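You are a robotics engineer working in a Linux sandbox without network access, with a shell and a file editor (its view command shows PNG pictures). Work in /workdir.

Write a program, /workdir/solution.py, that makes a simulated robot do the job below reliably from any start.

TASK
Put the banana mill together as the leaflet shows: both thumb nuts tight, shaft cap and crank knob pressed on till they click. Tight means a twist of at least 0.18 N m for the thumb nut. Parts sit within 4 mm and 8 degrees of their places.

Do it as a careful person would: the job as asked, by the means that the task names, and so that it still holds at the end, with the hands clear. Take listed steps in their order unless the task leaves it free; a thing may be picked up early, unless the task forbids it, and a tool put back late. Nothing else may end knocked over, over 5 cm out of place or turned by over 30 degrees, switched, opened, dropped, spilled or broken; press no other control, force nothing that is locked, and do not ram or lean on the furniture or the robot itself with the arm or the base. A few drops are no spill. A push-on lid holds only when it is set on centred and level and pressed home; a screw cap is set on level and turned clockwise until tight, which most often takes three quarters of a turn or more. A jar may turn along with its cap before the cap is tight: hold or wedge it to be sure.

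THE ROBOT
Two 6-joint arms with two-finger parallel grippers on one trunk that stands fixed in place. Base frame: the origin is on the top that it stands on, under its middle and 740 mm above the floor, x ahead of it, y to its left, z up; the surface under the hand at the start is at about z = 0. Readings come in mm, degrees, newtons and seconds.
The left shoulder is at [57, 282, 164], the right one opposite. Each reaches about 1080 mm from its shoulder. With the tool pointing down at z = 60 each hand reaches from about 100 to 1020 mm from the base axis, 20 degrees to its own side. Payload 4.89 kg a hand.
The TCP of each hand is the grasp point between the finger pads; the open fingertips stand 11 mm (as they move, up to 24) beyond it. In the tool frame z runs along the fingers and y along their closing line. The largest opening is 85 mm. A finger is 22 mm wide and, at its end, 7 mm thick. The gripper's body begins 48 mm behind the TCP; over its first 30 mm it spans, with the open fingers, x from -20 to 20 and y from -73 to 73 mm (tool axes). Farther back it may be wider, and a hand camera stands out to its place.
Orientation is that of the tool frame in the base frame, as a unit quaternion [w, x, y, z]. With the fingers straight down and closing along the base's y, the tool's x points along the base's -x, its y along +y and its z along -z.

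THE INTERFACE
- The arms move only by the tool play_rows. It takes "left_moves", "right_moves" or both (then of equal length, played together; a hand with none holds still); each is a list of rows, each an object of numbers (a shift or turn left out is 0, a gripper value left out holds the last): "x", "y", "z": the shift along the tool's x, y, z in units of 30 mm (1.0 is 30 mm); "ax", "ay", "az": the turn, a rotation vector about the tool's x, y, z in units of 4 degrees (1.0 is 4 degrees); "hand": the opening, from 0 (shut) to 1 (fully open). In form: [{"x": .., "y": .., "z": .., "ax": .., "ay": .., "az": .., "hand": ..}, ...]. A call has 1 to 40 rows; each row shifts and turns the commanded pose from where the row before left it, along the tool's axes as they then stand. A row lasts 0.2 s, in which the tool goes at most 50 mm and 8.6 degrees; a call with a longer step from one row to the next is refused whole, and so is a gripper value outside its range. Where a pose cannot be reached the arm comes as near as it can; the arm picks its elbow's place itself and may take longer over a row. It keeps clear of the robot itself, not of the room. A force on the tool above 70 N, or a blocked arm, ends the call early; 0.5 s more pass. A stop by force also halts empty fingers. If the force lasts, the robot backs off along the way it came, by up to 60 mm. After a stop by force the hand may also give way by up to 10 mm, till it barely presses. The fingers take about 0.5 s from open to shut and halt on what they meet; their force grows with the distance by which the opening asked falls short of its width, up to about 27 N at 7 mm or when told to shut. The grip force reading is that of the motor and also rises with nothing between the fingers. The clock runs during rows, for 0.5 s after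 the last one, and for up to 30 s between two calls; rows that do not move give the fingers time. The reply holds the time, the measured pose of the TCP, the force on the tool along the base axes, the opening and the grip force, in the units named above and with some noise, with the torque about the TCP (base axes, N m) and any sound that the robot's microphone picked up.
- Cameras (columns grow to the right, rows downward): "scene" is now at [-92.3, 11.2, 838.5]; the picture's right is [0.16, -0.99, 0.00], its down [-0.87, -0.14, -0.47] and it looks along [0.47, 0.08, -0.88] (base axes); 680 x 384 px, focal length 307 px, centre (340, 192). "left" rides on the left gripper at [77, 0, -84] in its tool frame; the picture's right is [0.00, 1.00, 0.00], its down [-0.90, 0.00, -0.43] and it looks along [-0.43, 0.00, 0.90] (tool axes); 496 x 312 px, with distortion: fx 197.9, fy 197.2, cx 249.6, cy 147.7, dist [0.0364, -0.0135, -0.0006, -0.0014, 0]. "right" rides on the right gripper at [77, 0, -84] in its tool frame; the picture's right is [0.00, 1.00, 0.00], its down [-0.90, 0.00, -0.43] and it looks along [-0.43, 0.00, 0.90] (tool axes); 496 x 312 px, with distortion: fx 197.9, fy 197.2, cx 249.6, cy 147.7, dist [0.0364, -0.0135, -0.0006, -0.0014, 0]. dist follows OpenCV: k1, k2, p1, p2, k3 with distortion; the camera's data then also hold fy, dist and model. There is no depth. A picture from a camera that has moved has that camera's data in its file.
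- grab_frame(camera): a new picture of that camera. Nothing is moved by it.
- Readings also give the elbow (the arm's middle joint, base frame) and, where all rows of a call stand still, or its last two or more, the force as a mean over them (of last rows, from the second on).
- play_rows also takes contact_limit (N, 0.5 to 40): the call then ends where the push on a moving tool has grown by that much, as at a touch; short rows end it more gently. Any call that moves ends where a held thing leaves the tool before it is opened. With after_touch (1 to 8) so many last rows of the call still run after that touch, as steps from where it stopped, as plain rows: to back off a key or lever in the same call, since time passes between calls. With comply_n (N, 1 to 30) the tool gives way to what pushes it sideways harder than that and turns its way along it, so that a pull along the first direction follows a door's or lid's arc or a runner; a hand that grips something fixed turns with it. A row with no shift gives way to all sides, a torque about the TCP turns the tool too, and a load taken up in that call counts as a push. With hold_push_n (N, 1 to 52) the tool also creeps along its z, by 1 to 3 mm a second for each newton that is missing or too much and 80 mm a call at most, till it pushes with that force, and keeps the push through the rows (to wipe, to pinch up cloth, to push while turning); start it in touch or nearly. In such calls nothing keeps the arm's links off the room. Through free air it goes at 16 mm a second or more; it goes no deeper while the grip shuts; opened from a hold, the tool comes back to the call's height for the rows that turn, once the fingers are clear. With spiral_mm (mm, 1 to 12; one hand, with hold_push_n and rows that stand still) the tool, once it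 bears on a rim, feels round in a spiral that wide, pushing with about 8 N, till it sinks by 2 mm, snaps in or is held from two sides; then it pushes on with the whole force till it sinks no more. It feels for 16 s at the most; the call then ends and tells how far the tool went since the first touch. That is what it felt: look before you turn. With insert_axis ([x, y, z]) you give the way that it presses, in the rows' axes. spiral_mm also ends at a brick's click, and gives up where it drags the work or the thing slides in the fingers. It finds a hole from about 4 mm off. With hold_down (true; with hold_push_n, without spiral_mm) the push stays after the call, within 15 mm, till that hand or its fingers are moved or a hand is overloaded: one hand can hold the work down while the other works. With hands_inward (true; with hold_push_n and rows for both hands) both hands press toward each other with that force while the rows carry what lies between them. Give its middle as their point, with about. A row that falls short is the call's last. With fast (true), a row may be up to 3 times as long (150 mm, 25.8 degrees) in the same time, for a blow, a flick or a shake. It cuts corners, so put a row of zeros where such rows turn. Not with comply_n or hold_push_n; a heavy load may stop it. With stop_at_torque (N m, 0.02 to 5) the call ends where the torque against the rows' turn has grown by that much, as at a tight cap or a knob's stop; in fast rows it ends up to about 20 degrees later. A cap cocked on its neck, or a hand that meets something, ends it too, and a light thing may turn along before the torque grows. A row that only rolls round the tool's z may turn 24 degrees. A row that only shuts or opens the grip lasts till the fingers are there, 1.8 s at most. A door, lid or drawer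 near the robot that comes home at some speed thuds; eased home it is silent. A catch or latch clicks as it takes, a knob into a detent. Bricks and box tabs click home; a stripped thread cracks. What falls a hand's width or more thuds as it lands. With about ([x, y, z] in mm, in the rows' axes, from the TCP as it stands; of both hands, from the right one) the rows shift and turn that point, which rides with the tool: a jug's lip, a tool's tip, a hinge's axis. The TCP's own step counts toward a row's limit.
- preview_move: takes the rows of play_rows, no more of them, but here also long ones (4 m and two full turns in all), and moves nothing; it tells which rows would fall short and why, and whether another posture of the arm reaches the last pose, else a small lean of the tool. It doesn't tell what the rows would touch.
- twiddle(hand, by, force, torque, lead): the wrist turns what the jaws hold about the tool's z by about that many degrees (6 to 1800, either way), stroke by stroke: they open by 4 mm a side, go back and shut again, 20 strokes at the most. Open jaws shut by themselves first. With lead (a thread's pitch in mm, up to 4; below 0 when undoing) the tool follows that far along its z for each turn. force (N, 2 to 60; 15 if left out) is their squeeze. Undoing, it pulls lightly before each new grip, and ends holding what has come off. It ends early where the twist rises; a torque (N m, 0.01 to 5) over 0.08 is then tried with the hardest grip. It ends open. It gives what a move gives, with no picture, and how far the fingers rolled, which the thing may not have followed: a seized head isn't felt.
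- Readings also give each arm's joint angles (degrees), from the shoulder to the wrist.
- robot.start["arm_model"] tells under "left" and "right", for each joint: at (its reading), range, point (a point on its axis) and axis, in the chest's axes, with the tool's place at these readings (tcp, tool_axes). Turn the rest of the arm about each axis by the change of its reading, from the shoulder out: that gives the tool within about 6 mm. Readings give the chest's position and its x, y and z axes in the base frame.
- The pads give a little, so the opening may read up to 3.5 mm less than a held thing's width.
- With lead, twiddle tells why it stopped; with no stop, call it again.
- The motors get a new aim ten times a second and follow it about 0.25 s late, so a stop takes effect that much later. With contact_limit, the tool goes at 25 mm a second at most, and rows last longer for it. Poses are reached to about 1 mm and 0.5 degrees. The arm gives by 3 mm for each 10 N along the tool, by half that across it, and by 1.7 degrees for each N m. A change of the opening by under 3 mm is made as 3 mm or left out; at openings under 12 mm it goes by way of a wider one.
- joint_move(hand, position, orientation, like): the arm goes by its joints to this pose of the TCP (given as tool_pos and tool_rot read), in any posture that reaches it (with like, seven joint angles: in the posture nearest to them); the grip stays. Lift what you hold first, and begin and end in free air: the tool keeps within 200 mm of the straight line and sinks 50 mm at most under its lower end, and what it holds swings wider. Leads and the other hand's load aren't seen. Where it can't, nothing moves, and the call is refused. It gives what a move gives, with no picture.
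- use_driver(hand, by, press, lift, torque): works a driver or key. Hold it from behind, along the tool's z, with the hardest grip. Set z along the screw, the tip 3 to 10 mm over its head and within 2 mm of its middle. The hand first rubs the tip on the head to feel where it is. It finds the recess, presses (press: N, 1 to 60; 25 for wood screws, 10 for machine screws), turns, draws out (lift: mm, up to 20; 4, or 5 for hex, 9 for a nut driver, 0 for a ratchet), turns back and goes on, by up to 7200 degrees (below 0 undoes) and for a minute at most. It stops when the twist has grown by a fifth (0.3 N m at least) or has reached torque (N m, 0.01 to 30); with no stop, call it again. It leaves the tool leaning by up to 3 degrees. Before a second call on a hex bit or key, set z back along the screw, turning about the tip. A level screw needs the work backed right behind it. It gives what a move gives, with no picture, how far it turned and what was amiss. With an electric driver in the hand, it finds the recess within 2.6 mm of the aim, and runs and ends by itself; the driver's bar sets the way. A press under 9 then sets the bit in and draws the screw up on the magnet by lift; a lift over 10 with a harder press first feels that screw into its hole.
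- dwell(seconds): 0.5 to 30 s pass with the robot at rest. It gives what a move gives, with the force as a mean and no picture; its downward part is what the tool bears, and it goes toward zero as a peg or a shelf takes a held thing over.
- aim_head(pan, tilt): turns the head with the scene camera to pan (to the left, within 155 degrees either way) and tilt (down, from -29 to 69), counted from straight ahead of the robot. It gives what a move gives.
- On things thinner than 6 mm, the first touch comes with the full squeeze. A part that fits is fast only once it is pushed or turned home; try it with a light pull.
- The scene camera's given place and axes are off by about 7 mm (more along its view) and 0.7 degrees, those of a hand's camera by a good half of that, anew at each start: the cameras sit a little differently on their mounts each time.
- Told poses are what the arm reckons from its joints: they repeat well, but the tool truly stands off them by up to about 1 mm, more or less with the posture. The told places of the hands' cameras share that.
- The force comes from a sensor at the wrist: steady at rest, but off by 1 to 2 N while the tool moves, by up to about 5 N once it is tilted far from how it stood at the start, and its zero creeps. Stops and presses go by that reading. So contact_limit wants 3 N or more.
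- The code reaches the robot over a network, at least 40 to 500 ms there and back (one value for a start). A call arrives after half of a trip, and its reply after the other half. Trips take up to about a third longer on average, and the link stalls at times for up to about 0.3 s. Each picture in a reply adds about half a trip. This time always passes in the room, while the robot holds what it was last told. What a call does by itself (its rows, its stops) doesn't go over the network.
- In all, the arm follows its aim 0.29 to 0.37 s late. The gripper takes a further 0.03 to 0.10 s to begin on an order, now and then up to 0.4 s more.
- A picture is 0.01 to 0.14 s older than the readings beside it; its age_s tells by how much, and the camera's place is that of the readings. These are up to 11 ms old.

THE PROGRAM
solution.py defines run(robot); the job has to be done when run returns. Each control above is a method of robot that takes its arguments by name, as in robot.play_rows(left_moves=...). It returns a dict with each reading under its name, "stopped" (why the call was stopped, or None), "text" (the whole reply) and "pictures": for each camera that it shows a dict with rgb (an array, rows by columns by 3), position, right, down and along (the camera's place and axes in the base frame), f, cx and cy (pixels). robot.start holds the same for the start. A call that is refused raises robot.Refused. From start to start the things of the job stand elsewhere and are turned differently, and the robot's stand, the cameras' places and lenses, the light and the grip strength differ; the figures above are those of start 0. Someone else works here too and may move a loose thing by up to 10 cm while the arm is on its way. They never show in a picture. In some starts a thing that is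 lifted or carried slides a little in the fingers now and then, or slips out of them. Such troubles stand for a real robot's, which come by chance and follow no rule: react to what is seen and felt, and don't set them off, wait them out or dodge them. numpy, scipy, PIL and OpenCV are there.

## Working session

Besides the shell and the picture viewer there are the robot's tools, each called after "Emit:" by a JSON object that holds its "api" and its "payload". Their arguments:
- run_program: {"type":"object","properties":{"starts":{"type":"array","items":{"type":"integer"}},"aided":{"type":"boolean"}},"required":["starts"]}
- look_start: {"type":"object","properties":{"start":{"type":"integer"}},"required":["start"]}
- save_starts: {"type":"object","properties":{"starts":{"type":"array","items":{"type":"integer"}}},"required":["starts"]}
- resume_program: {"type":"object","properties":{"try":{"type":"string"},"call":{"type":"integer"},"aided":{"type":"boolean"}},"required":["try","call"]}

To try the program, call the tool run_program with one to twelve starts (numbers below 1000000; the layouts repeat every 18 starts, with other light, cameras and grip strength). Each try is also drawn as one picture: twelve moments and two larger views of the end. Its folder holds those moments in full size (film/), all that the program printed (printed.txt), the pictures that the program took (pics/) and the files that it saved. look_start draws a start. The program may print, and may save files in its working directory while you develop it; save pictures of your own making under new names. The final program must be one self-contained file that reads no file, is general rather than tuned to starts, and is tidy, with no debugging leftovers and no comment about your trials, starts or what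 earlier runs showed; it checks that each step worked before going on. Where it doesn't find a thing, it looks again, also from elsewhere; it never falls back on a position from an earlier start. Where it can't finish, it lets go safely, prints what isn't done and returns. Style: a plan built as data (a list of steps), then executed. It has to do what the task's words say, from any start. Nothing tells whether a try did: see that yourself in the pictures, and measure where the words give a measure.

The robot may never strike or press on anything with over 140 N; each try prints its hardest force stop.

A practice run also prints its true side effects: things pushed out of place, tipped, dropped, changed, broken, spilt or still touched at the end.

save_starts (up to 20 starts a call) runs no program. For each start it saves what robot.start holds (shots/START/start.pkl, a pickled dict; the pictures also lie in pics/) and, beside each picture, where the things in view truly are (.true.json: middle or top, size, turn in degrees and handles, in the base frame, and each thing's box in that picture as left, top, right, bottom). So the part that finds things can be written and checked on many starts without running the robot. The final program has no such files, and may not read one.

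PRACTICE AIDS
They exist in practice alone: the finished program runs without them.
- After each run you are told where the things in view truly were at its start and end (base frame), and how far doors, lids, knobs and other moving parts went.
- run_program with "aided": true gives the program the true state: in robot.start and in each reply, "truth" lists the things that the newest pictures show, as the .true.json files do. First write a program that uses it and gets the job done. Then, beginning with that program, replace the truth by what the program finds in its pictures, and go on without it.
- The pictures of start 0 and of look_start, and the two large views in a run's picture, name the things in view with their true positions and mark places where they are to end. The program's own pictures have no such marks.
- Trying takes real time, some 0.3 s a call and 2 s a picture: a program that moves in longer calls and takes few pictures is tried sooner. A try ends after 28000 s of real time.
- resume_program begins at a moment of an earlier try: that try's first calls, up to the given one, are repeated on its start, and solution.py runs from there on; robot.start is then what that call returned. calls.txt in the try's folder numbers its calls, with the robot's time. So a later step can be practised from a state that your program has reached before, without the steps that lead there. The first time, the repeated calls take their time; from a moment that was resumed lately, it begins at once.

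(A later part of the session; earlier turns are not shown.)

```bash
cd /workdir; cp solution.py /tmp/solution_clean_026.py; sed -n 1,520p solution.py
```

```text
"""Puts the banana mill together in the order of its leaflet.

The parts are found by fitting models of them to the pictures of the hand cameras. Each one is then examined from
close by, picked up with a hold that also suits its seat, aimed by sight, lowered by feel and checked. The list of
steps, PLAN, stands at the end of this file.
"""

import copy
import functools
import itertools
from dataclasses import dataclass

import cv2
import numpy as np
from scipy import ndimage
from scipy.spatial import cKDTree
from scipy.spatial.transform import Rotation

# ---------------------------------------------------------------------------
# Geometry. Lengths are in mm, angles in degrees, poses are 4 x 4 matrices.
# ---------------------------------------------------------------------------

X, Y, Z = np.eye(3)


def unit(v):
    v = np.asarray(v, float)
    return v / np.maximum(np.linalg.norm(v, axis=-1, keepdims=True), 1e-12)


def pose(rotation=None, position=(0, 0, 0)):
    T = np.eye(4)
    if rotation is not None:
        T[:3, :3] = rotation
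    T[:3, 3] = position
    return T


def shift(x=0.0, y=0.0, z=0.0):
    return pose(None, (x, y, z))


def spin(vector):
    """The pose that turns by a rotation vector."""
    return pose(cv2.Rodrigues(np.radians(np.asarray(vector, float)))[0])


def turn(axis, angle):
    return spin(unit(axis) * angle)


def spin_of(T):
    """The rotation vector of a pose."""
    return np.degrees(Rotation.from_matrix(T[:3, :3]).as_rotvec())


def inverse(T):
    return pose(T[:3, :3].T, -T[:3, :3].T @ T[:3, 3])


def apply(T, points):
    return np.asarray(points, float) @ T[:3, :3].T + T[:3, 3]


def moved(T, offset):
    """The pose T shifted along the base axes."""
    return shift(*offset) @ T


def turned(T, vector, about):
    """The pose T turned by a rotation vector (base axes) about a point."""
    return shift(*about) @ spin(vector) @ shift(*-np.asarray(about, float)) @ T


def between(A, B, share):
    """The pose that lies this share of the way from A to B."""
    T = A @ spin(spin_of(inverse(A) @ B) * share)
    T[:3, 3] = A[:3, 3] + share * (B[:3, 3] - A[:3, 3])
    return T


def gap(A, B):
    """The distance and the angle between two poses."""
    return np.linalg.norm(A[:3, 3] - B[:3, 3]), np.linalg.norm(spin_of(inverse(A) @ B))


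def angle_between(a, b):
    return np.degrees(np.arccos(np.clip(unit(a) @ unit(b), -1, 1)))


def swing(a, b):
    """The shortest rotation vector that takes direction a to direction b."""
    return unit(np.cross(a, b) + 1e-9 * np.cross(a, (0.6, 0.7, 0.4))) * angle_between(a, b)


def heading(v):
    return np.degrees(np.arctan2(v[1], v[0]))


def wrap(angle, period=360.0):
    return (angle + period / 2) % period - period / 2


def circle(radius, count, phase=0.0):
    a = np.radians(phase) + np.arange(count) * 2 * np.pi / count
    return radius * np.stack([np.cos(a), np.sin(a)], 1)


def cheapest(options, further, bound=np.inf):
    """Of (cost, item) pairs, the one that is cheapest with its further cost; (inf, None) if none beats the bound."""
    best = (np.inf, None)
    for cost, item in sorted(options, key=lambda option: option[0]):
        if cost >= bound:
            break
        cost += further(item)
        if cost < bound:
            bound, best = cost, (cost, item)
    return best


# ---------------------------------------------------------------------------
# Shapes: solids as triangles, with points along their edges and on their faces.
# ---------------------------------------------------------------------------

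class Shape:
    """A solid that is put together from turned pieces and prisms."""

    def __init__(self, spacing=1.5):
        self.spacing = spacing
        self.triangles = np.zeros((0, 3, 3))
        self.paints = np.zeros(0, 'U8')
        self.edges = np.zeros((0, 4, 3))    # point, direction and the normals of both faces
        self.sharp = np.zeros(0, bool)

    def _add_edges(self, rows, sharp, at):
        rows = np.array(rows, float).reshape(-1, 4, 3) @ at[:3, :3].T
        rows[:, 0] += at[:3, 3]
        self.edges = np.concatenate([self.edges, rows])
        self.sharp = np.concatenate([self.sharp, np.full(len(rows), sharp)])

    def _add_faces(self, triangles, paint, at):
        triangles = apply(at, np.array(triangles, float).reshape(-1, 3, 3))
        area = np.linalg.norm(np.cross(triangles[:, 1] - triangles[:, 0], triangles[:, 2] - triangles[:, 0]), axis=1)
        self.triangles = np.concatenate([self.triangles, triangles[area > 1e-6]])
        self.paints = np.concatenate([self.paints, np.full((area > 1e-6).sum(), paint)])

    def _along(self, a, b):
        count = max(1, round(np.linalg.norm(b - a) / self.spacing))
        return [a + (b - a) * (i + 0.5) / count for i in range(count)]

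    def _ring(self, r, z, normal_a, normal_b, at):
        rows = [[(r * c, r * s, z), (-s, c, 0)] + [(n[0] * c, n[0] * s, n[1]) for n in (normal_a, normal_b)]
                for c, s in circle(1, max(12, round(2 * np.pi * r / self.spacing)))]
        self._add_edges(rows, True, at)

    def lathe(self, profile, paint, at=np.eye(4)):
        """Add a turned piece; its closed profile of (radius, height) runs up the outside."""
        profile = np.array(profile, float)
        steps = np.roll(profile, -1, 0) - profile
        normals = unit(steps[:, ::-1] * (1, -1))
        coarse = circle(1, 28 if profile[:, 0].max() > 20 else 16)
        fine, before, after = circle(1, 60), circle(1, 60, -3), circle(1, 60, 3)
        for i, (a, step, n) in enumerate(zip(profile, steps, normals)):
            b = a + step
            if a[0] == 0 and b[0] == 0:
                continue
            low, high = (np.column_stack([r * coarse, np.full(len(coarse), z)]) for r, z in (a, b))
            low2, high2 = np.roll(low, -1, 0), np.roll(high, -1, 0)
            self._add_faces(np.stack([low, low2, high2, low, high2, high], 1), paint, at)
            if a[0] > 0:
                count = len(self.sharp)
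                self._ring(a[0], a[1], normals[i - 1], n, at)
                self.sharp[count:] = normals[i - 1] @ n < 0.8
            if n[0] > 0.2:
                rows = [[(*(r * f), z), (*(step[0] * f), step[1]), (*(n[0] * p), n[1]), (*(n[0] * q), n[1])]
                        for r, z in self._along(a, b) for f, p, q in zip(fine, before, after)]
                self._add_edges(rows, False, at)
        return self

    def prism(self, outline, bottom, top, paint, at=np.eye(4)):
        """Add a prism over a convex, anticlockwise outline."""
        low, high = (np.column_stack([outline, np.full(len(outline), z)]) for z in (bottom, top))
        normals = unit(np.cross(np.roll(low, -1, 0) - low, Z))
        rows, faces = [], []
        for i in range(len(low)):
            j = (i + 1) % len(low)
            rows += [[p, low[j] - low[i], normals[i], -Z] for p in self._along(low[i], low[j])]
            rows += [[p, low[j] - low[i], normals[i], Z] for p in self._along(high[i], high[j])]
            rows += [[p, Z, normals[i], normals[j]] for p in self._along(low[j], high[j])]
            faces += [[low[i], low[j], high[j]], [low[i], high[j], high[i]],
                      [low[0], low[j], low[i]], [high[0], high[i], high[j]]]
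        self._add_edges(rows, True, at)
        self._add_faces(faces, paint, at)
        return self

    def box(self, xs, ys, zs, paint, at=np.eye(4)):
        return self.prism([(xs[0], ys[0]), (xs[1], ys[0]), (xs[1], ys[1]), (xs[0], ys[1])], *zs, paint, at)

    def hole(self, radius, bottom, top, at):
        """Mark both mouths of a hole through a plate."""
        self._ring(radius, top, (0, 1), (0, 1), at)
        self._ring(radius, bottom, (0, -1), (0, -1), at)
        return self

    def finish(self):
        """Scatter points evenly over the faces."""
        a, b, c = self.triangles.transpose(1, 0, 2)
        cross = np.cross(b - a, c - a)
        area = np.linalg.norm(cross, axis=1) / 2
        count = int(np.clip(area.sum() / 5, 500, 1600))
        face = np.searchsorted(np.cumsum(area), (np.arange(count) + 0.5) * area.sum() / count)
        u, v = (np.arange(count)[:, None] * (0.7548777, 0.5698403) % 1).T
        u, v = np.where(u + v > 1, 1 - u, u)[:, None], np.where(u + v > 1, 1 - v, v)[:, None]
        self.skin = a[face] + u * (b - a)[face] + v * (c - a)[face]
        self.skin_normals, self.skin_paints = unit(cross[face]), self.paints[face]
        self.corners = np.unique(self.triangles.reshape(-1, 3).round(2), axis=0)
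        self.middle = (self.corners.min(0) + self.corners.max(0)) / 2
        self.radius = np.linalg.norm(self.corners - self.middle, axis=1).max()
        self.cloud = np.concatenate([self.corners[::2], self.skin[::2]])
        return self


def hidden(eye, points, triangles):
    """Which points lie behind one of the triangles, seen from the eye."""
    a, b, c = (triangles - eye).transpose(1, 0, 2)
    normal = np.cross(b - a, c - a)
    depth = np.einsum('ij,ij->i', normal, a)
    front = depth < 0
    a, b, c, normal, depth = (m[front].astype(np.float32) for m in (a, b, c, normal, depth))
    rays = (points - eye).astype(np.float32)
    hit = rays @ normal.T < depth
    for p, q in ((a, b), (b, c), (c, a)):
        hit &= rays @ np.cross(p, q).T <= 0
    return hit.any(1)


# ---------------------------------------------------------------------------
# The things of the job. A part's origin is under its axis, and its z points up
# as it sits in the mill. The mill's x runs from the left post to the right one.
# ---------------------------------------------------------------------------

BOARD_HALF = np.array([400.0, 165.0])
BOARD_TOP = 16.0
WALL_X, WALL_Y = 790.0, 368.0    # from the board's middle: the walls to its right and behind it
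RACK_X, RACK_Y = -630.0, 90.0    # and the near corner of the rack to its left
REST_X, REST_Y, REST_HEIGHT = 45.0, -115.0, 10.0
PLATE_HALF = np.array([90.0, 50.0])
PLATE_TOP = 15.0
POST_X = 68.0
CRANK_ARM = 40.0


def base_shape():
    s = Shape(2.5).box(*zip(-PLATE_HALF, PLATE_HALF), (3, PLATE_TOP), 'cream')
    s.lathe([(30, 15), (33, 15), (33, 19), (30, 19)], 'cream')
    for x in (-POST_X, POST_X):
        s.lathe([(0, 15), (8, 15), (8, 85), (4, 85), (4, 153), (3, 154), (0, 154)], 'steel', shift(x))
    return s.finish()


def board_shape():
    return Shape(4).box(*zip(-BOARD_HALF, BOARD_HALF), (0, BOARD_TOP), 'green').finish()


def board_fittings_shape():
    """The pegs and the two rests that are fixed to the board."""
    s = Shape(8)
    for x, y, radius in ((160, 80, 5), (250, 90, 3.5), (310, 90, 3.5)):
        s.lathe([(0, 0), (radius, 0), (radius, 14), (0, 14)], 'cream', shift(x, y, BOARD_TOP))
    for x in (-REST_X, REST_X):
        s.box((-4, 4), (-20, 20), (0, REST_HEIGHT), 'cream', shift(x, REST_Y, BOARD_TOP))
    return s.finish()


def leaflet_shape():
    """The room of the leaflet, which leans back behind the board's far edge."""
    return Shape(8).box((-215, 215), (0, 335), (-4, 0), 'cream', shift(y=173) @ turn(X, 54)).finish()


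def cup_shape():
    return Shape(2).lathe([(0, 0), (28, 0), (28, 40), (26, 40), (26, 2), (0, 2)], 'yellow').finish()


def hopper_shape():
    s = Shape(2).lathe([(18.5, 0), (21, 0), (21, 5), (37, 23), (45.5, 23), (45.5, 64), (42.3, 64), (42.3, 27.5),
                        (36.5, 27.5), (18.5, 5)], 'steel')
    for side in (0, 180):
        s.box((45, 81), (-12, 12), (25, 29), 'steel', turn(Z, side))
        s.hole(5, 25, 29, turn(Z, side) @ shift(POST_X))
    return s.finish()


def sieve_shape():
    return Shape(2).lathe([(0, 0), (41.3, 0), (41.3, 3), (6, 3), (6, 22.5), (4.5, 24), (0, 24)], 'brass').finish()


def paddle_shape():
    s = Shape().lathe([(6.5, 0), (10.5, 0), (10.5, 29), (0, 29), (0, 22), (6.5, 22)], 'red')
    for side in (0, 120, 240):
        s.box((10, 38.8), (-1.2, 1.2), (-8.8, 8.8), 'red', turn(Z, side) @ shift(z=7.1) @ turn(X, -49))
    s.lathe([(0, 29), (6, 29), (6, 47.3), (0, 47.3)], 'steel')
    s.prism(circle(5.8, 6, 30), 47.3, 64.8, 'steel')
    return s.lathe([(0, 64.8), (4, 64.8), (4, 73), (3, 74), (0, 74)], 'steel').finish()


def sleeve_shape():
    return Shape().lathe([(5, 0), (9, 0), (9, 42.7), (5, 42.7)], 'black').finish()


def bridge_shape():
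    s = Shape(2).box((-82, 82), (-13, 13), (0, 8), 'steel')
    return s.hole(6.6, 0, 8, shift()).hole(4.7, 0, 8, shift(POST_X)).hole(4.7, 0, 8, shift(-POST_X)).finish()


def nut_shape():
    return Shape().lathe([(4.2, 0), (9, 0), (9, 4.3), (13.4, 4.3), (13.4, 14.8), (4.2, 14.8)], 'brass').finish()


def crank_shape():
    s = Shape().lathe([(5.9, 0), (12.2, 0), (12.2, 12.5), (5.9, 12.5)], 'black')
    s.box((10, 46), (-7, 7), (0, 7.5), 'black')
    return s.lathe([(0, 7.5), (4, 7.5), (4, 23), (3, 24), (0, 24)], 'steel', shift(CRANK_ARM)).finish()


def cap_shape():
    return Shape(1).lathe([(4, 0), (9.5, 0), (9.5, 12.8), (6, 16), (0, 16), (0, 9), (4, 9)], 'red').finish()


def knob_shape():
    return Shape(1).lathe([(4, 0), (9.9, 0), (10.1, 15), (11.5, 26.5), (7.6, 32), (0, 32), (0, 15), (4, 15)],
                          'wood').finish()


@dataclass(eq=False)
class Pinch:
    """Where the pads can close on a part: along the y of a frame whose origin lies between them."""
    frame: np.ndarray
    width: float
    bite: float            # how far the fingertips should pass that origin
    fits: bool = True      # good for fitting the part, not only for laying it down elsewhere


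@dataclass(eq=False)
class Kind:
    """One kind of thing: its looks, the ways that it can lie and the ways to hold it."""
    name: str
    shape: Shape
    paint: str
    period: float          # it looks the same after this turn about its axis; 0 if it is round
    rests: tuple           # its directions that can point down when it lies loose
    pinches: tuple = ()
    count: int = 1
    reversible: bool = False
    tipping: float = 0     # let go with this much lean, it still falls upright

    def symmetries(self):
        turns = [turn(Z, angle) for angle in np.arange(0, 360, self.period or 15)]
        over = turned(np.eye(4), X * 180, self.shape.middle)
        return turns + [over @ T for T in turns if self.reversible]


def end_pinch(length, bite):
    """The hold from end to end on a round part that lies on its side."""
    return Pinch(shift(z=length / 2) @ turn(X, 90), length, bite, fits=False)


# In the order in which they are looked for: the plainest first.
KINDS = {kind.name: kind for kind in (
    Kind('base', base_shape(), 'cream', 180, (-Z,)),
    Kind('hopper', hopper_shape(), 'steel', 180,
         (-Z, *((x, 1, z) for x in (0, 0.5, -0.5) for z in (-1.1, 0))),
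         tuple(Pinch(turn(Z, angle) @ shift(0, 43.3, 56), 4.6, 14, fits=not angle) for angle in (0, 45, -45, 90))),
    Kind('bridge', bridge_shape(), 'steel', 180, (-Z,),
         (Pinch(shift(z=4), 26, 5),)),
    Kind('cup', cup_shape(), 'yellow', 0, (-Z, X, Z),
         (Pinch(shift(z=30), 56, 12),), tipping=30),
    Kind('sieve', sieve_shape(), 'brass', 0, (-Z,),
         (Pinch(shift(z=15), 12, 8),)),
    Kind('paddle', paddle_shape(), 'red', 120, (-Z, (0.43, 0.85, 0.31), (0.46, 0.58, -0.67)),
         (Pinch(shift(z=56) @ turn(Z, 30), 10, 7), Pinch(shift(z=42), 12, 7, fits=False))),
    Kind('sleeve', sleeve_shape(), 'black', 0, (-Z, X),
         (Pinch(shift(z=30), 18, 9), end_pinch(42.7, 6)), count=2, reversible=True),
    Kind('crank', crank_shape(), 'black', 360, (-Z, (0.11, 1, 0), (0.11, -1, 0), (-0.22, 0, 1)),
         (Pinch(shift(z=6.5), 24.4, 4.5),
          Pinch(shift(CRANK_ARM, 0, 16), 8, 6, fits=False),
          *(Pinch(shift(CRANK_ARM, 0, z) @ turn(Z, 90), 8, 6, fits=False) for z in (16, 20))), tipping=30),
    Kind('knob', knob_shape(), 'wood', 0, (-Z, (1, 0, -0.06), Z),
         (Pinch(shift(z=24), 23, 8), end_pinch(32, 6))),
    Kind('nut', nut_shape(), 'brass', 0, (-Z, X, Z),
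         (Pinch(shift(z=9.5), 26.8, 6), end_pinch(14.8, 7)), count=2, tipping=15),
    Kind('cap', cap_shape(), 'red', 0, (-Z, X, Z),
         (Pinch(shift(z=8), 19, 6), end_pinch(16, 6)), tipping=15),
)}


# ---------------------------------------------------------------------------
# The hand, in the tool frame.
# ---------------------------------------------------------------------------

FULL_WIDTH = 85.0
DOWN = turn(Y, 180)
PADS = [0, 4]    # among the hand's boxes


def fingertip(width):
    """How far the fingertips stand beyond the TCP at this opening."""
    return np.sqrt(57.5 ** 2 - (width / 2 - 5.7) ** 2) - 33.2


def hand_boxes(width):
    """Boxes (rows of low and high corner) that enclose the fingers, the body and the camera."""
    tip, half = fingertip(width), width / 2
    finger = [((-11, half, tip - 37.5), (11, half + 7, tip)),
              ((-8, half + 6, tip - 42), (8, half + 12.5, tip - 6)),
              ((-15, max(half - 6, min(half, 7)), tip - 62), (15, half + 32, tip - 42)),
              ((-20, max(half * 0.3, 6), -92), (20, 62 + half * 0.27, tip - 58))]
    mirrored = [((lo[0], -hi[1], lo[2]), (hi[0], -lo[1], hi[2])) for lo, hi in finger]
    body = [((-20, -42, -100), (20, 42, -48)), ((-37, -37, -150), (37, 37, -96)),
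            ((-56, -16, -122), (-30, 16, -80)), ((60, -15, -118), (100, 15, -78)), ((30, -8, -120), (70, 8, -98))]
    return np.array(finger + mirrored + body, float)


def boxes_shape(boxes, spacing=50):
    s = Shape(spacing)
    for low, high in boxes:
        s.box(*zip(low, high), 'black')
    return s


def strips_shape(width):
    """The light strips on the sides of the fingers that face the camera."""
    tip, half = fingertip(width), width / 2
    strips = [((10.99, low, tip - 38), (11, low + 5.25, tip - 3.7)) for low in (half + 1.55, -half - 6.8)]
    return boxes_shape(strips, 1.5)


# ---------------------------------------------------------------------------
# Pictures, and fitting shapes to them.
# ---------------------------------------------------------------------------

class Screen:
    """A solid at its place, which hides what lies behind it."""

    def __init__(self, shape, T):
        self.triangles = apply(T, shape.triangles)
        corners = self.triangles.reshape(-1, 3)
        middle = (corners.min(0) + corners.max(0)) / 2
        self.bead = np.array([(*middle, np.linalg.norm(corners - middle, axis=1).max())])


def behind_beads(eye, points, beads):
    """Which points have one of the spheres in their line of sight."""
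    rays, centres = points - eye, beads[:, :3] - eye
    length = np.linalg.norm(rays, axis=1, keepdims=True)
    along = rays @ centres.T / length
    nearest = np.clip(along, 0, length)
    return ((centres ** 2).sum(1) - 2 * nearest * along + nearest ** 2 < beads[:, 3] ** 2).any(1)


def in_sight(eye, points, screens, beads):
    """Which points have neither a screen nor a sphere before them."""
    clear = ~behind_beads(eye, points, beads)
    for screen in screens:
        near = clear & behind_beads(eye, points, screen.bead)
        if near.any():
            clear[near] = ~hidden(eye, points[near], screen.triangles)
    return clear


def told_pose(picture):
    u, _, vt = np.linalg.svd(np.column_stack([picture['right'], picture['down'], picture['along']]))
    return pose(u @ vt, picture['position'])


def ramp(value, low, high):
    return np.clip((value - low) / (high - low), 0, 1)


def paint_maps(image):
    """For each paint, how well each pixel's colour agrees with it, from 0 to 1."""
    hue, saturation, value = cv2.split(cv2.cvtColor(image / 255, cv2.COLOR_RGB2HSV))
    hue, light = wrap(hue - 120) + 120, value / np.percentile(value, 60)

    def hues(*corners):
        return ramp(hue, *corners[:2]) * ramp(hue, *corners[:1:-1]) * ramp(light, 0.15, 0.3)

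    greenish = hues(70, 88, 145, 160)
    green = greenish * ramp(saturation, 0.1, 0.17)
    return {
        'green': green,
        'red': hues(-20, -8, 17, 26) * ramp(saturation, 0.27, 0.45),
        'yellow': hues(24, 30, 54, 64) * ramp(saturation, 0.4, 0.7),
        'wood': hues(18, 25, 35, 42) * ramp(saturation, 0.25, 0.4) * ramp(saturation, 0.85, 0.65),
        'brass': hues(30, 37, 72, 88) * ramp(saturation, 0.28, 0.42),
        'cream': hues(20, 30, 62, 80) * ramp(saturation, 0.45, 0.33) * ramp(light, 0.8, 1.1),
        'black': ramp(light, 0.78, 0.5) * ramp(saturation, 0.6, 0.4) * (1 - greenish * ramp(saturation, 0.12, 0.24)),
        'steel': (1 - green) * ramp(saturation, 0.35, 0.2),
    }


class View:
    """A picture, the pose of its camera and the parts of the robot that stand in its way."""

    def __init__(self, picture, camera, screens, beads):
        self.camera, self.screens, self.beads = camera, screens, beads
        self.focal = np.array([picture['f'], picture.get('fy', picture['f'])])
        self.centre = np.array([picture['cx'], picture['cy']]) - 0.5
        self.distortion = np.array(picture.get('dist', np.zeros(5)), float)
        self.image = cv2.GaussianBlur(picture['rgb'].astype(np.float32), (0, 0), 0.5)
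        self.size = np.array(self.image.shape[1::-1])
        gx, gy = (cv2.Sobel(self.image, -1, i, 1 - i) / 8 for i in (1, 0))
        xx, yy, xy = (gx * gx).sum(2), (gy * gy).sum(2), (gx * gy).sum(2)
        grain = 5 + 3 * np.sqrt(np.median(xx + yy))
        self.contours = np.dstack([xx - yy, 2 * xy]) / (xx + yy + grain ** 2)[..., None]
        self.rough_contours = 1.3 * cv2.GaussianBlur(self.contours, (0, 0), 1.5)
        self.paints = paint_maps(self.image)

    @property
    def eye(self):
        return self.camera[:3, 3]
```

Emit:
{"api": "run_program", "payload": {"starts": [122,123,124,125,126,127,128,129,130,131,132,133]}}

```text
start 122: the program ran to its end; ended at 1366 s after 430 calls; force stops 0; side effects: none; picture: runs/026_start122/film.png
truly, at the start (base frame, mm): yellow catch cup middle [273.0, 335.0, 36.0], turned -173.0 degrees; mill hopper middle [401.0, 307.0, 48.0], turned -84.0 degrees; sieve plate middle [113.0, 76.0, 12.0], turned -84.0 degrees; masher paddle middle [405.0, -146.0, 53.0], turned -90.0 degrees; spacer sleeve middle [266.0, -405.0, 8.0], turned 172.0 degrees; spacer sleeve middle [385.0, -322.0, 38.0], turned -4.0 degrees; bridge bar middle [210.0, 20.0, 30.0], turned -90.0 degrees; mill crank middle [172.0, -171.0, 28.0], turned 155.0 degrees; thumb nut middle [275.0, -266.0, 24.0], turned 98.0 degrees; thumb nut middle [287.0, -334.0, 24.0], turned -26.0 degrees; shaft cap middle [463.0, -12.0, 24.0], turned 60.0 degrees; crank knob middle [259.0, -176.0, 27.0], turned -144.0 degrees; mill leaflet middle [597.0, 20.0, 133.0], turned -90.0 degrees; mill base middle [325.0, 20.0, 93.0], turned -90.0 degrees; green prep board middle [325.0, 20.0, 15.0], turned -90.0 degrees
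truly, at the end (base frame, mm): yellow catch cup middle [321.0, 17.0, 52.0], turned 177.0 degrees; mill hopper middle [322.0, 18.0, 109.0], turned -89.0 degrees; sieve plate middle [321.0, 18.0, 115.0], turned -9.0 degrees; masher paddle middle [321.0, 11.0, 143.0], turned -88.0 degrees; spacer sleeve middle [323.0, -50.0, 126.0], turned -20.0 degrees; spacer sleeve middle [319.0, 85.0, 126.0], turned 73.0 degrees; bridge bar middle [321.0, 18.0, 152.0], turned -88.0 degrees; mill crank middle [321.0, -1.0, 168.0], turned -87.0 degrees; thumb nut middle [319.0, 86.0, 163.0], turned 115.0 degrees; thumb nut middle [324.0, -50.0, 163.0], turned -4.0 degrees; shaft cap middle [320.0, 18.0, 179.0], turned 43.0 degrees; crank knob middle [323.0, -23.0, 182.0], turned -65.0 degrees
cup into the ring: done
hopper over the posts: done
sieve into the hopper: done
paddle onto the pin: done
left sleeve: done
right sleeve: done
bridge over the posts: done
left thumb nut: done
right thumb nut: done
crank onto the shaft: done
shaft cap: done
crank knob: done

start 123: the program ran to its end; ended at 1324 s after 427 calls; force stops 0; side effects: none; picture: runs/026_start123/film.png
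truly, at the start (base frame, mm): yellow catch cup middle [251.0, 358.0, 36.0], turned 140.0 degrees; mill hopper middle [433.0, 406.0, 48.0], turned -173.0 degrees; sieve plate middle [182.0, 236.0, 21.0], turned -10.0 degrees; masher paddle middle [403.0, -94.0, 53.0], turned 41.0 degrees; spacer sleeve middle [387.0, -277.0, 38.0], turned -167.0 degrees; spacer sleeve middle [494.0, -111.0, 38.0], turned -85.0 degrees; bridge bar middle [260.0, 120.0, 30.0], turned -90.0 degrees; mill crank middle [213.0, -80.0, 28.0], turned -88.0 degrees; thumb nut middle [461.0, -261.0, 24.0], turned -21.0 degrees; thumb nut middle [518.0, -254.0, 24.0], turned 105.0 degrees; shaft cap middle [507.0, 223.0, 24.0], turned 149.0 degrees; crank knob middle [314.0, -185.0, 27.0], turned -150.0 degrees; mill leaflet middle [647.0, 120.0, 133.0], turned -90.0 degrees; mill base middle [375.0, 120.0, 93.0], turned -90.0 degrees; green prep board middle [375.0, 120.0, 15.0], turned -90.0 degrees
truly, at the end (base frame, mm): yellow catch cup middle [374.0, 119.0, 52.0], turned 128.0 degrees; mill hopper middle [374.0, 118.0, 109.0], turned 90.0 degrees; sieve plate middle [375.0, 119.0, 115.0], turned -10.0 degrees; masher paddle middle [381.0, 122.0, 143.0], turned 30.0 degrees; spacer sleeve middle [374.0, 51.0, 126.0], turned -102.0 degrees; spacer sleeve middle [374.0, 188.0, 126.0], turned -102.0 degrees; bridge bar middle [375.0, 120.0, 152.0], turned -90.0 degrees; mill crank middle [376.0, 101.0, 168.0], turned -90.0 degrees; thumb nut middle [375.0, 187.0, 163.0], turned 2.0 degrees; thumb nut middle [374.0, 51.0, 163.0], turned 131.0 degrees; shaft cap middle [375.0, 119.0, 179.0], turned 164.0 degrees; crank knob middle [376.0, 79.0, 182.0], turned -159.0 degrees
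cup into the ring: done
hopper over the posts: done
sieve into the hopper: done
paddle onto the pin: done
left sleeve: done
right sleeve: done
bridge over the posts: done
left thumb nut: done
right thumb nut: done
crank onto the shaft: done
shaft cap: done
crank knob: done

start 124: the program ran to its end; ended at 1305 s after 418 calls; force stops 0; side effects: none; picture: runs/026_start124/film.png
truly, at the start (base frame, mm): yellow catch cup middle [313.0, 213.0, 36.0], turned 162.0 degrees; mill hopper middle [470.0, 331.0, 48.0], turned 93.0 degrees; sieve plate middle [174.0, 118.0, 20.0], turned 92.0 degrees; masher paddle middle [455.0, -146.0, 53.0], turned -90.0 degrees; spacer sleeve middle [332.0, -248.0, 38.0], turned -4.0 degrees; spacer sleeve middle [452.0, -344.0, 38.0], turned -167.0 degrees; bridge bar middle [260.0, 20.0, 30.0], turned -90.0 degrees; mill crank middle [260.0, -195.0, 28.0], turned 164.0 degrees; thumb nut middle [377.0, -200.0, 24.0], turned -100.0 degrees; thumb nut middle [437.0, -303.0, 24.0], turned 146.0 degrees; shaft cap middle [385.0, -123.0, 24.0], turned -63.0 degrees; crank knob middle [219.0, -126.0, 27.0], turned -41.0 degrees; mill leaflet middle [647.0, 20.0, 133.0], turned -90.0 degrees; mill base middle [375.0, 20.0, 93.0], turned -90.0 degrees; green prep board middle [375.0, 20.0, 15.0], turned -90.0 degrees
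truly, at the end (base frame, mm): yellow catch cup middle [371.0, 20.0, 52.0], turned 145.0 degrees; mill hopper middle [373.0, 19.0, 109.0], turned -90.0 degrees; sieve plate middle [373.0, 19.0, 115.0], turned 121.0 degrees; masher paddle middle [372.0, 13.0, 143.0], turned -90.0 degrees; spacer sleeve middle [373.0, 87.0, 126.0], turned 52.0 degrees; spacer sleeve middle [373.0, -49.0, 126.0], turned -96.0 degrees; bridge bar middle [372.0, 19.0, 152.0], turned -90.0 degrees; mill crank middle [372.0, 2.0, 168.0], turned -91.0 degrees; thumb nut middle [373.0, 87.0, 163.0], turned -87.0 degrees; thumb nut middle [372.0, -49.0, 163.0], turned 150.0 degrees; shaft cap middle [372.0, 19.0, 179.0], turned -71.0 degrees; crank knob middle [371.0, -20.0, 182.0], turned -86.0 degrees
cup into the ring: done
hopper over the posts: done
sieve into the hopper: done
paddle onto the pin: done
left sleeve: done
right sleeve: done
bridge over the posts: done
left thumb nut: done
right thumb nut: done
crank onto the shaft: done
shaft cap: done
crank knob: done

start 125: the program ran to its end; ended at 1608 s after 429 calls; force stops 0; side effects: none; picture: runs/026_start125/film.png
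truly, at the start (base frame, mm): yellow catch cup middle [307.0, 271.0, 36.0], turned 36.0 degrees; mill hopper middle [396.0, 428.0, 48.0], turned 109.0 degrees; sieve plate middle [199.0, 382.0, 25.0], turned -151.0 degrees; masher paddle middle [455.0, -46.0, 53.0], turned -90.0 degrees; spacer sleeve middle [394.0, -180.0, 38.0], turned 45.0 degrees; spacer sleeve middle [413.0, -262.0, 38.0], turned -4.0 degrees; bridge bar middle [260.0, 120.0, 30.0], turned -90.0 degrees; mill crank middle [173.0, 97.0, 12.0], turned -73.0 degrees; thumb nut middle [458.0, -158.0, 24.0], turned 17.0 degrees; thumb nut middle [474.0, -234.0, 24.0], turned -58.0 degrees; shaft cap middle [365.0, -3.0, 24.0], turned 51.0 degrees; crank knob middle [238.0, -111.0, 27.0], turned -26.0 degrees; mill leaflet middle [647.0, 120.0, 133.0], turned -90.0 degrees; mill base middle [375.0, 120.0, 93.0], turned -90.0 degrees; green prep board middle [375.0, 120.0, 15.0], turned -90.0 degrees
truly, at the end (base frame, mm): yellow catch cup middle [374.0, 119.0, 52.0], turned 18.0 degrees; mill hopper middle [373.0, 120.0, 109.0], turned -90.0 degrees; sieve plate middle [374.0, 120.0, 115.0], turned 100.0 degrees; masher paddle middle [374.0, 113.0, 143.0], turned -90.0 degrees; spacer sleeve middle [374.0, 51.0, 126.0], turned 85.0 degrees; spacer sleeve middle [372.0, 188.0, 126.0], turned 55.0 degrees; bridge bar middle [373.0, 120.0, 152.0], turned -90.0 degrees; mill crank middle [374.0, 102.0, 168.0], turned -89.0 degrees; thumb nut middle [373.0, 188.0, 163.0], turned 46.0 degrees; thumb nut middle [374.0, 52.0, 163.0], turned -27.0 degrees; shaft cap middle [374.0, 120.0, 179.0], turned 25.0 degrees; crank knob middle [375.0, 80.0, 182.0], turned -112.0 degrees
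cup into the ring: done
hopper over the posts: done
sieve into the hopper: done
paddle onto the pin: done
left sleeve: done
right sleeve: done
bridge over the posts: done
left thumb nut: done
right thumb nut: done
crank onto the shaft: done
shaft cap: done
crank knob: done

start 126: the program ran to its end; ended at 1431 s after 461 calls; force stops 0; side effects: none; picture: runs/026_start126/film.png
truly, at the start (base frame, mm): mill hopper middle [443.0, 382.0, 48.0], turned -109.0 degrees; masher paddle middle [492.0, 14.0, 53.0], turned -93.0 degrees; spacer sleeve middle [522.0, -147.0, 38.0], turned 131.0 degrees; spacer sleeve middle [410.0, -200.0, 38.0], turned -175.0 degrees; bridge bar middle [260.0, 120.0, 30.0], turned -90.0 degrees; mill crank middle [195.0, 77.0, 12.0], turned -84.0 degrees; thumb nut middle [386.0, -259.0, 24.0], turned -164.0 degrees; thumb nut middle [363.0, -212.0, 24.0], turned -112.0 degrees; shaft cap middle [497.0, 80.0, 24.0], turned -16.0 degrees; crank knob middle [315.0, -10.0, 27.0], turned 113.0 degrees; mill leaflet middle [647.0, 120.0, 133.0], turned -90.0 degrees; mill base middle [375.0, 120.0, 93.0], turned -90.0 degrees; green prep board middle [375.0, 120.0, 15.0], turned -90.0 degrees
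truly, at the end (base frame, mm): yellow catch cup middle [375.0, 120.0, 52.0], turned 154.0 degrees; mill hopper middle [375.0, 119.0, 109.0], turned 90.0 degrees; sieve plate middle [373.0, 118.0, 115.0], turned -19.0 degrees; masher paddle middle [368.0, 114.0, 143.0], turned -136.0 degrees; spacer sleeve middle [374.0, 188.0, 126.0], turned 99.0 degrees; spacer sleeve middle [374.0, 52.0, 126.0], turned -143.0 degrees; bridge bar middle [373.0, 119.0, 152.0], turned -90.0 degrees; mill crank middle [373.0, 101.0, 168.0], turned -90.0 degrees; thumb nut middle [374.0, 52.0, 163.0], turned -134.0 degrees; thumb nut middle [374.0, 188.0, 163.0], turned -100.0 degrees; shaft cap middle [373.0, 119.0, 179.0], turned 101.0 degrees; crank knob middle [373.0, 79.0, 182.0], turned 97.0 degrees
cup into the ring: done
hopper over the posts: done
sieve into the hopper: done
paddle onto the pin: done
left sleeve: done
right sleeve: done
bridge over the posts: done
left thumb nut: done
right thumb nut: done
crank onto the shaft: done
shaft cap: done
crank knob: done

start 127: the program ran to its end; ended at 1616 s after 464 calls; force stops 0; side effects: none; picture: runs/026_start127/film.png
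truly, at the start (base frame, mm): yellow catch cup middle [161.0, 90.0, 20.0], turned 167.0 degrees; mill hopper middle [417.0, 340.0, 48.0], turned 68.0 degrees; sieve plate middle [250.0, 279.0, 28.0], turned 21.0 degrees; masher paddle middle [418.0, -132.0, 53.0], turned -33.0 degrees; spacer sleeve middle [415.0, -217.0, 38.0], turned -122.0 degrees; spacer sleeve middle [527.0, -339.0, 38.0], turned 172.0 degrees; bridge bar middle [260.0, 20.0, 30.0], turned -90.0 degrees; mill crank middle [289.0, -211.0, 28.0], turned 30.0 degrees; thumb nut middle [340.0, -330.0, 24.0], turned 128.0 degrees; thumb nut middle [472.0, -396.0, 13.0], turned 2.0 degrees; shaft cap middle [327.0, -119.0, 24.0], turned -179.0 degrees; crank knob middle [217.0, -206.0, 27.0], turned 14.0 degrees; mill leaflet middle [647.0, 20.0, 133.0], turned -90.0 degrees; mill base middle [375.0, 20.0, 93.0], turned -90.0 degrees; green prep board middle [375.0, 20.0, 15.0], turned -90.0 degrees
truly, at the end (base frame, mm): yellow catch cup middle [374.0, 20.0, 52.0], turned 179.0 degrees; mill hopper middle [375.0, 19.0, 109.0], turned -90.0 degrees; sieve plate middle [374.0, 19.0, 115.0], turned 23.0 degrees; masher paddle middle [380.0, 23.0, 143.0], turned 30.0 degrees; spacer sleeve middle [374.0, 87.0, 126.0], turned -79.0 degrees; spacer sleeve middle [374.0, -49.0, 126.0], turned -125.0 degrees; bridge bar middle [375.0, 20.0, 152.0], turned -90.0 degrees; mill crank middle [375.0, 2.0, 168.0], turned -88.0 degrees; thumb nut middle [374.0, 88.0, 163.0], turned 164.0 degrees; thumb nut middle [374.0, -48.0, 163.0], turned 135.0 degrees; shaft cap middle [374.0, 20.0, 179.0], turned -166.0 degrees; crank knob middle [376.0, -20.0, 182.0], turned 51.0 degrees
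cup into the ring: done
hopper over the posts: done
sieve into the hopper: done
paddle onto the pin: the paddle is not where it was
paddle onto the pin: done
left sleeve: done
right sleeve: done
bridge over the posts: done
left thumb nut: done
right thumb nut: done
crank onto the shaft: done
shaft cap: done
crank knob: done

start 128: the program ran to its end; ended at 1488 s after 464 calls; force stops 0; side effects: none; picture: runs/026_start128/film.png
truly, at the start (base frame, mm): yellow catch cup middle [162.0, 257.0, 20.0], turned -120.0 degrees; mill hopper middle [448.0, 426.0, 48.0], turned -95.0 degrees; sieve plate middle [311.0, 300.0, 28.0], turned 119.0 degrees; masher paddle middle [489.0, -4.0, 53.0], turned 96.0 degrees; spacer sleeve middle [526.0, -259.0, 38.0], turned -2.0 degrees; spacer sleeve middle [417.0, -242.0, 38.0], turned -118.0 degrees; bridge bar middle [260.0, 120.0, 30.0], turned -90.0 degrees; mill crank middle [175.0, 181.0, 10.0], turned -118.0 degrees; thumb nut middle [334.0, -158.0, 24.0], turned 138.0 degrees; thumb nut middle [510.0, -196.0, 24.0], turned -101.0 degrees; shaft cap middle [490.0, -94.0, 24.0], turned 165.0 degrees; crank knob middle [166.0, -111.0, 11.0], turned -65.0 degrees; mill leaflet middle [647.0, 120.0, 133.0], turned -90.0 degrees; mill base middle [375.0, 120.0, 93.0], turned -90.0 degrees; green prep board middle [375.0, 120.0, 15.0], turned -90.0 degrees
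truly, at the end (base frame, mm): yellow catch cup middle [377.0, 121.0, 52.0], turned -75.0 degrees; mill hopper middle [376.0, 121.0, 109.0], turned 93.0 degrees; sieve plate middle [377.0, 122.0, 115.0], turned 92.0 degrees; masher paddle middle [372.0, 125.0, 143.0], turned 153.0 degrees; spacer sleeve middle [380.0, 54.0, 126.0], turned -66.0 degrees; bridge bar middle [377.0, 121.0, 152.0], turned -87.0 degrees; mill crank middle [378.0, 104.0, 168.0], turned -88.0 degrees; thumb nut middle [373.0, 189.0, 163.0], turned 164.0 degrees; thumb nut middle [380.0, 54.0, 163.0], turned -87.0 degrees; shaft cap middle [377.0, 122.0, 179.0], turned -150.0 degrees; crank knob middle [379.0, 82.0, 182.0], turned -93.0 degrees
cup into the ring: done
hopper over the posts: done
sieve into the hopper: done
paddle onto the pin: done
left sleeve: done
right sleeve: done
bridge over the posts: done
left thumb nut: done
right thumb nut: done
crank onto the shaft: the crank slipped out of the fingers
crank onto the shaft: done
shaft cap: done
crank knob: done

start 129: the program ran to its end; ended at 1513 s after 454 calls; force stops 0; side effects: none; picture: runs/026_start129/film.png
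truly, at the start (base frame, mm): yellow catch cup middle [188.0, 304.0, 29.0], turned 93.0 degrees; mill hopper middle [461.0, 497.0, 48.0], turned 60.0 degrees; sieve plate middle [260.0, 452.0, 28.0], turned 29.0 degrees; masher paddle middle [436.0, 15.0, 53.0], turned 81.0 degrees; spacer sleeve middle [447.0, -193.0, 38.0], turned -97.0 degrees; spacer sleeve middle [533.0, -114.0, 38.0], turned -121.0 degrees; bridge bar middle [260.0, 170.0, 30.0], turned -90.0 degrees; mill crank middle [192.0, 192.0, 21.0], turned -139.0 degrees; thumb nut middle [374.0, -191.0, 24.0], turned -66.0 degrees; thumb nut middle [501.0, -72.0, 24.0], turned 81.0 degrees; shaft cap middle [457.0, 216.0, 24.0], turned -105.0 degrees; crank knob middle [280.0, -201.0, 27.0], turned 131.0 degrees; mill leaflet middle [647.0, 170.0, 133.0], turned -90.0 degrees; mill base middle [375.0, 170.0, 93.0], turned -90.0 degrees; green prep board middle [375.0, 170.0, 15.0], turned -90.0 degrees
truly, at the end (base frame, mm): yellow catch cup middle [374.0, 169.0, 52.0], turned 139.0 degrees; mill hopper middle [373.0, 169.0, 109.0], turned -90.0 degrees; sieve plate middle [374.0, 169.0, 115.0], turned -14.0 degrees; masher paddle middle [368.0, 172.0, 143.0], turned 150.0 degrees; spacer sleeve middle [373.0, 101.0, 126.0], turned -55.0 degrees; spacer sleeve middle [374.0, 238.0, 126.0], turned -151.0 degrees; bridge bar middle [373.0, 170.0, 152.0], turned -90.0 degrees; mill crank middle [373.0, 151.0, 168.0], turned -92.0 degrees; thumb nut middle [374.0, 102.0, 163.0], turned -45.0 degrees; thumb nut middle [373.0, 238.0, 163.0], turned 81.0 degrees; shaft cap middle [374.0, 169.0, 179.0], turned 158.0 degrees; crank knob middle [373.0, 129.0, 182.0], turned -23.0 degrees
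cup into the ring: done
hopper over the posts: done
sieve into the hopper: done
paddle onto the pin: done
left sleeve: done
right sleeve: done
bridge over the posts: done
left thumb nut: done
right thumb nut: done
crank onto the shaft: done
shaft cap: done
crank knob: done

start 130: the program ran to its end; ended at 1510 s after 474 calls; force stops 0; side effects: none; picture: runs/026_start130/film.png
truly, at the start (base frame, mm): yellow catch cup middle [193.0, 259.0, 30.0], turned -59.0 degrees; mill hopper middle [453.0, 398.0, 48.0], turned 117.0 degrees; sieve plate middle [205.0, 419.0, 27.0], turned -154.0 degrees; masher paddle middle [420.0, -49.0, 53.0], turned -88.0 degrees; spacer sleeve middle [524.0, -212.0, 38.0], turned 79.0 degrees; spacer sleeve middle [428.0, -229.0, 38.0], turned 0.0 degrees; bridge bar middle [260.0, 120.0, 30.0], turned -90.0 degrees; mill crank middle [173.0, -125.0, 10.0], turned 122.0 degrees; thumb nut middle [347.0, -273.0, 24.0], turned -179.0 degrees; thumb nut middle [330.0, -230.0, 24.0], turned -174.0 degrees; shaft cap middle [472.0, 62.0, 24.0], turned -162.0 degrees; crank knob middle [259.0, -108.0, 27.0], turned -17.0 degrees; mill leaflet middle [647.0, 120.0, 133.0], turned -90.0 degrees; mill base middle [375.0, 120.0, 93.0], turned -90.0 degrees; green prep board middle [375.0, 120.0, 15.0], turned -90.0 degrees
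truly, at the end (base frame, mm): yellow catch cup middle [376.0, 119.0, 52.0], turned -27.0 degrees; mill hopper middle [374.0, 120.0, 109.0], turned 91.0 degrees; sieve plate middle [374.0, 119.0, 115.0], turned -172.0 degrees; masher paddle middle [374.0, 113.0, 143.0], turned -85.0 degrees; spacer sleeve middle [374.0, 188.0, 126.0], turned 130.0 degrees; spacer sleeve middle [375.0, 51.0, 126.0], turned 59.0 degrees; bridge bar middle [374.0, 119.0, 152.0], turned -89.0 degrees; mill crank middle [375.0, 102.0, 168.0], turned -85.0 degrees; thumb nut middle [374.0, 187.0, 163.0], turned -135.0 degrees; thumb nut middle [376.0, 51.0, 163.0], turned -164.0 degrees; shaft cap middle [373.0, 119.0, 179.0], turned -122.0 degrees; crank knob middle [377.0, 80.0, 182.0], turned -154.0 degrees
cup into the ring: done
hopper over the posts: done
sieve into the hopper: done
paddle onto the pin: done
left sleeve: done
right sleeve: done
bridge over the posts: done
left thumb nut: done
right thumb nut: done
crank onto the shaft: done
shaft cap: done
crank knob: done

start 131: the program ran to its end; ended at 1290 s after 421 calls; force stops 0; side effects: none; picture: runs/026_start131/film.png
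truly, at the start (base frame, mm): yellow catch cup middle [173.0, 57.0, 20.0], turned 159.0 degrees; mill hopper middle [440.0, 355.0, 48.0], turned 7.0 degrees; sieve plate middle [247.0, 346.0, 28.0], turned 25.0 degrees; masher paddle middle [484.0, 0.0, 53.0], turned 67.0 degrees; spacer sleeve middle [428.0, -188.0, 38.0], turned 144.0 degrees; spacer sleeve middle [360.0, -267.0, 38.0], turned 58.0 degrees; bridge bar middle [260.0, 70.0, 30.0], turned -90.0 degrees; mill crank middle [231.0, -214.0, 28.0], turned 50.0 degrees; thumb nut middle [488.0, -312.0, 24.0], turned -110.0 degrees; thumb nut middle [363.0, -217.0, 24.0], turned 37.0 degrees; shaft cap middle [466.0, 206.0, 24.0], turned 130.0 degrees; crank knob middle [298.0, -169.0, 27.0], turned -176.0 degrees; mill leaflet middle [647.0, 70.0, 133.0], turned -90.0 degrees; mill base middle [375.0, 70.0, 93.0], turned -90.0 degrees; green prep board middle [375.0, 70.0, 15.0], turned -90.0 degrees
truly, at the end (base frame, mm): yellow catch cup middle [374.0, 70.0, 52.0], turned 170.0 degrees; mill hopper middle [374.0, 70.0, 109.0], turned -90.0 degrees; sieve plate middle [375.0, 71.0, 115.0], turned 13.0 degrees; masher paddle middle [380.0, 73.0, 143.0], turned 30.0 degrees; spacer sleeve middle [375.0, 2.0, 126.0], turned 175.0 degrees; spacer sleeve middle [374.0, 138.0, 126.0], turned 118.0 degrees; bridge bar middle [375.0, 70.0, 152.0], turned -90.0 degrees; mill crank middle [375.0, 52.0, 168.0], turned -90.0 degrees; thumb nut middle [374.0, 2.0, 163.0], turned -75.0 degrees; thumb nut middle [374.0, 138.0, 163.0], turned 54.0 degrees; shaft cap middle [375.0, 70.0, 179.0], turned 85.0 degrees; crank knob middle [374.0, 30.0, 182.0], turned -69.0 degrees
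cup into the ring: done
hopper over the posts: done
sieve into the hopper: done
paddle onto the pin: done
left sleeve: done
right sleeve: done
bridge over the posts: done
left thumb nut: done
right thumb nut: done
crank onto the shaft: done
shaft cap: done
crank knob: done

start 132: the program ran to its end; ended at 1437 s after 435 calls; force stops 0; side effects: none; picture: runs/026_start132/film.png
truly, at the start (base frame, mm): yellow catch cup middle [221.0, 253.0, 36.0], turned 148.0 degrees; mill hopper middle [435.0, 350.0, 48.0], turned -90.0 degrees; sieve plate middle [308.0, 446.0, 28.0], turned -175.0 degrees; masher paddle middle [478.0, 124.0, 53.0], turned -167.0 degrees; spacer sleeve middle [355.0, -253.0, 38.0], turned -136.0 degrees; spacer sleeve middle [510.0, -159.0, 38.0], turned -64.0 degrees; bridge bar middle [260.0, 120.0, 30.0], turned -90.0 degrees; mill crank middle [187.0, 160.0, 12.0], turned -84.0 degrees; thumb nut middle [337.0, -133.0, 24.0], turned 46.0 degrees; thumb nut middle [462.0, -266.0, 24.0], turned 43.0 degrees; shaft cap middle [337.0, 256.0, 24.0], turned -37.0 degrees; crank knob middle [232.0, -179.0, 27.0], turned -168.0 degrees; mill leaflet middle [647.0, 120.0, 133.0], turned -90.0 degrees; mill base middle [375.0, 120.0, 93.0], turned -90.0 degrees; green prep board middle [375.0, 120.0, 15.0], turned -90.0 degrees
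truly, at the end (base frame, mm): yellow catch cup middle [374.0, 120.0, 52.0], turned 35.0 degrees; mill hopper middle [373.0, 119.0, 109.0], turned 90.0 degrees; sieve plate middle [374.0, 120.0, 115.0], turned 112.0 degrees; masher paddle middle [368.0, 123.0, 143.0], turned 150.0 degrees; spacer sleeve middle [375.0, 52.0, 126.0], turned -90.0 degrees; spacer sleeve middle [373.0, 189.0, 126.0], turned -79.0 degrees; bridge bar middle [374.0, 120.0, 152.0], turned -90.0 degrees; mill crank middle [375.0, 102.0, 168.0], turned -89.0 degrees; thumb nut middle [374.0, 188.0, 163.0], turned 59.0 degrees; thumb nut middle [375.0, 52.0, 163.0], turned 69.0 degrees; shaft cap middle [374.0, 120.0, 179.0], turned -37.0 degrees; crank knob middle [375.0, 81.0, 182.0], turned -66.0 degrees
cup into the ring: done
hopper over the posts: done
sieve into the hopper: done
paddle onto the pin: done
left sleeve: done
right sleeve: done
bridge over the posts: done
left thumb nut: done
right thumb nut: done
crank onto the shaft: done
shaft cap: done
crank knob: done

start 133: the program ran to its end; ended at 1316 s after 423 calls; force stops 0; side effects: none; picture: runs/026_start133/film.png
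truly, at the start (base frame, mm): yellow catch cup middle [115.0, -8.0, 20.0], turned -18.0 degrees; mill hopper middle [388.0, 331.0, 48.0], turned 158.0 degrees; sieve plate middle [117.0, 205.0, 12.0], turned 113.0 degrees; masher paddle middle [442.0, -11.0, 53.0], turned 103.0 degrees; spacer sleeve middle [276.0, -305.0, 38.0], turned 9.0 degrees; spacer sleeve middle [384.0, -160.0, 38.0], turned 103.0 degrees; bridge bar middle [210.0, 70.0, 30.0], turned -90.0 degrees; mill crank middle [254.0, -189.0, 28.0], turned 167.0 degrees; thumb nut middle [447.0, -194.0, 24.0], turned -127.0 degrees; thumb nut middle [347.0, -346.0, 14.0], turned -3.0 degrees; shaft cap middle [462.0, 140.0, 24.0], turned 27.0 degrees; crank knob middle [248.0, -247.0, 27.0], turned -147.0 degrees; mill leaflet middle [597.0, 70.0, 133.0], turned -90.0 degrees; mill base middle [325.0, 70.0, 93.0], turned -90.0 degrees; green prep board middle [325.0, 70.0, 15.0], turned -90.0 degrees
truly, at the end (base frame, mm): yellow catch cup middle [325.0, 69.0, 52.0], turned 144.0 degrees; mill hopper middle [324.0, 69.0, 109.0], turned 90.0 degrees; sieve plate middle [324.0, 70.0, 115.0], turned 116.0 degrees; masher paddle middle [319.0, 73.0, 143.0], turned 151.0 degrees; spacer sleeve middle [324.0, 2.0, 126.0], turned 96.0 degrees; spacer sleeve middle [324.0, 138.0, 126.0], turned 146.0 degrees; bridge bar middle [325.0, 71.0, 152.0], turned -90.0 degrees; mill crank middle [324.0, 52.0, 168.0], turned -90.0 degrees; thumb nut middle [324.0, 138.0, 163.0], turned -116.0 degrees; thumb nut middle [324.0, 2.0, 163.0], turned 40.0 degrees; shaft cap middle [324.0, 70.0, 179.0], turned 1.0 degrees; crank knob middle [324.0, 30.0, 182.0], turned -113.0 degrees
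cup into the ring: done
hopper over the posts: done
sieve into the hopper: done
paddle onto the pin: done
left sleeve: done
right sleeve: done
bridge over the posts: done
left thumb nut: done
right thumb nut: done
crank onto the shaft: done
shaft cap: done
crank knob: done
```

```bash
cd /workdir; cmp solution.py /tmp/solution_clean_026.py && echo same; ls runs/026_start128; cat runs/026_start128/printed.txt; tail -n 70 runs/026_start128/calls.txt | cut -c1-260
```

```text
same
calls.txt
film
film.png
pics
printed.txt
solution.py
cup into the ring: done
hopper over the posts: done
sieve into the hopper: done
paddle onto the pin: done
left sleeve: done
right sleeve: done
bridge over the posts: done
left thumb nut: done
right thumb nut: done
crank onto the shaft: the crank slipped out of the fingers
crank onto the shaft: done
shaft cap: done
crank knob: done
395 1314.9 s play_rows
396 1316.1 s play_rows
397 1317.3 s play_rows
398 1318.9 s play_rows
399 1320.2 s play_rows
400 1323.7 s play_rows
401 1325.3 s play_rows
402 1326.9 s play_rows
403 1327.1 s grab_frame
404 1332.7 s play_rows
405 1332.9 s grab_frame
406 1342.0 s play_rows
407 1343.2 s play_rows
408 1343.4 s grab_frame
409 1348.6 s play_rows
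410 1349.8 s play_rows
411 1352.3 s play_rows
412 1354.1 s play_rows
413 1356.0 s play_rows
414 1357.8 s play_rows
415 1359.6 s play_rows
416 1361.7 s play_rows
417 1361.8 s grab_frame
418 1367.3 s play_rows
419 1367.5 s grab_frame
420 1372.8 s play_rows
421 1372.9 s grab_frame
422 1379.3 s play_rows
423 1383.7 s play_rows
424 1383.9 s grab_frame
425 1390.6 s play_rows
426 1390.8 s grab_frame
427 1398.5 s play_rows
428 1403.4 s play_rows
429 1403.6 s grab_frame
430 1410.0 s play_rows
431 1410.2 s grab_frame
432 1415.7 s play_rows
433 1415.9 s grab_frame
434 1417.2 s play_rows
435 1419.7 s play_rows
436 1420.9 s play_rows
437 1422.5 s play_rows
438 1423.9 s play_rows
439 1432.0 s play_rows
440 1435.1 s play_rows
441 1436.5 s play_rows
442 1436.7 s grab_frame
443 1438.2 s play_rows
444 1440.7 s play_rows
445 1442.3 s play_rows
446 1444.2 s play_rows
447 1444.4 s grab_frame
448 1449.5 s play_rows
449 1449.7 s grab_frame
450 1453.9 s play_rows
451 1454.1 s grab_frame
452 1459.4 s play_rows
453 1460.6 s play_rows
454 1463.0 s play_rows
455 1464.8 s play_rows
456 1466.7 s play_rows
457 1468.5 s play_rows
458 1470.5 s play_rows
459 1470.7 s grab_frame
460 1477.0 s play_rows
461 1477.1 s grab_frame
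462 1481.2 s play_rows
463 1481.3 s grab_frame
464 1487.4 s play_rows
```

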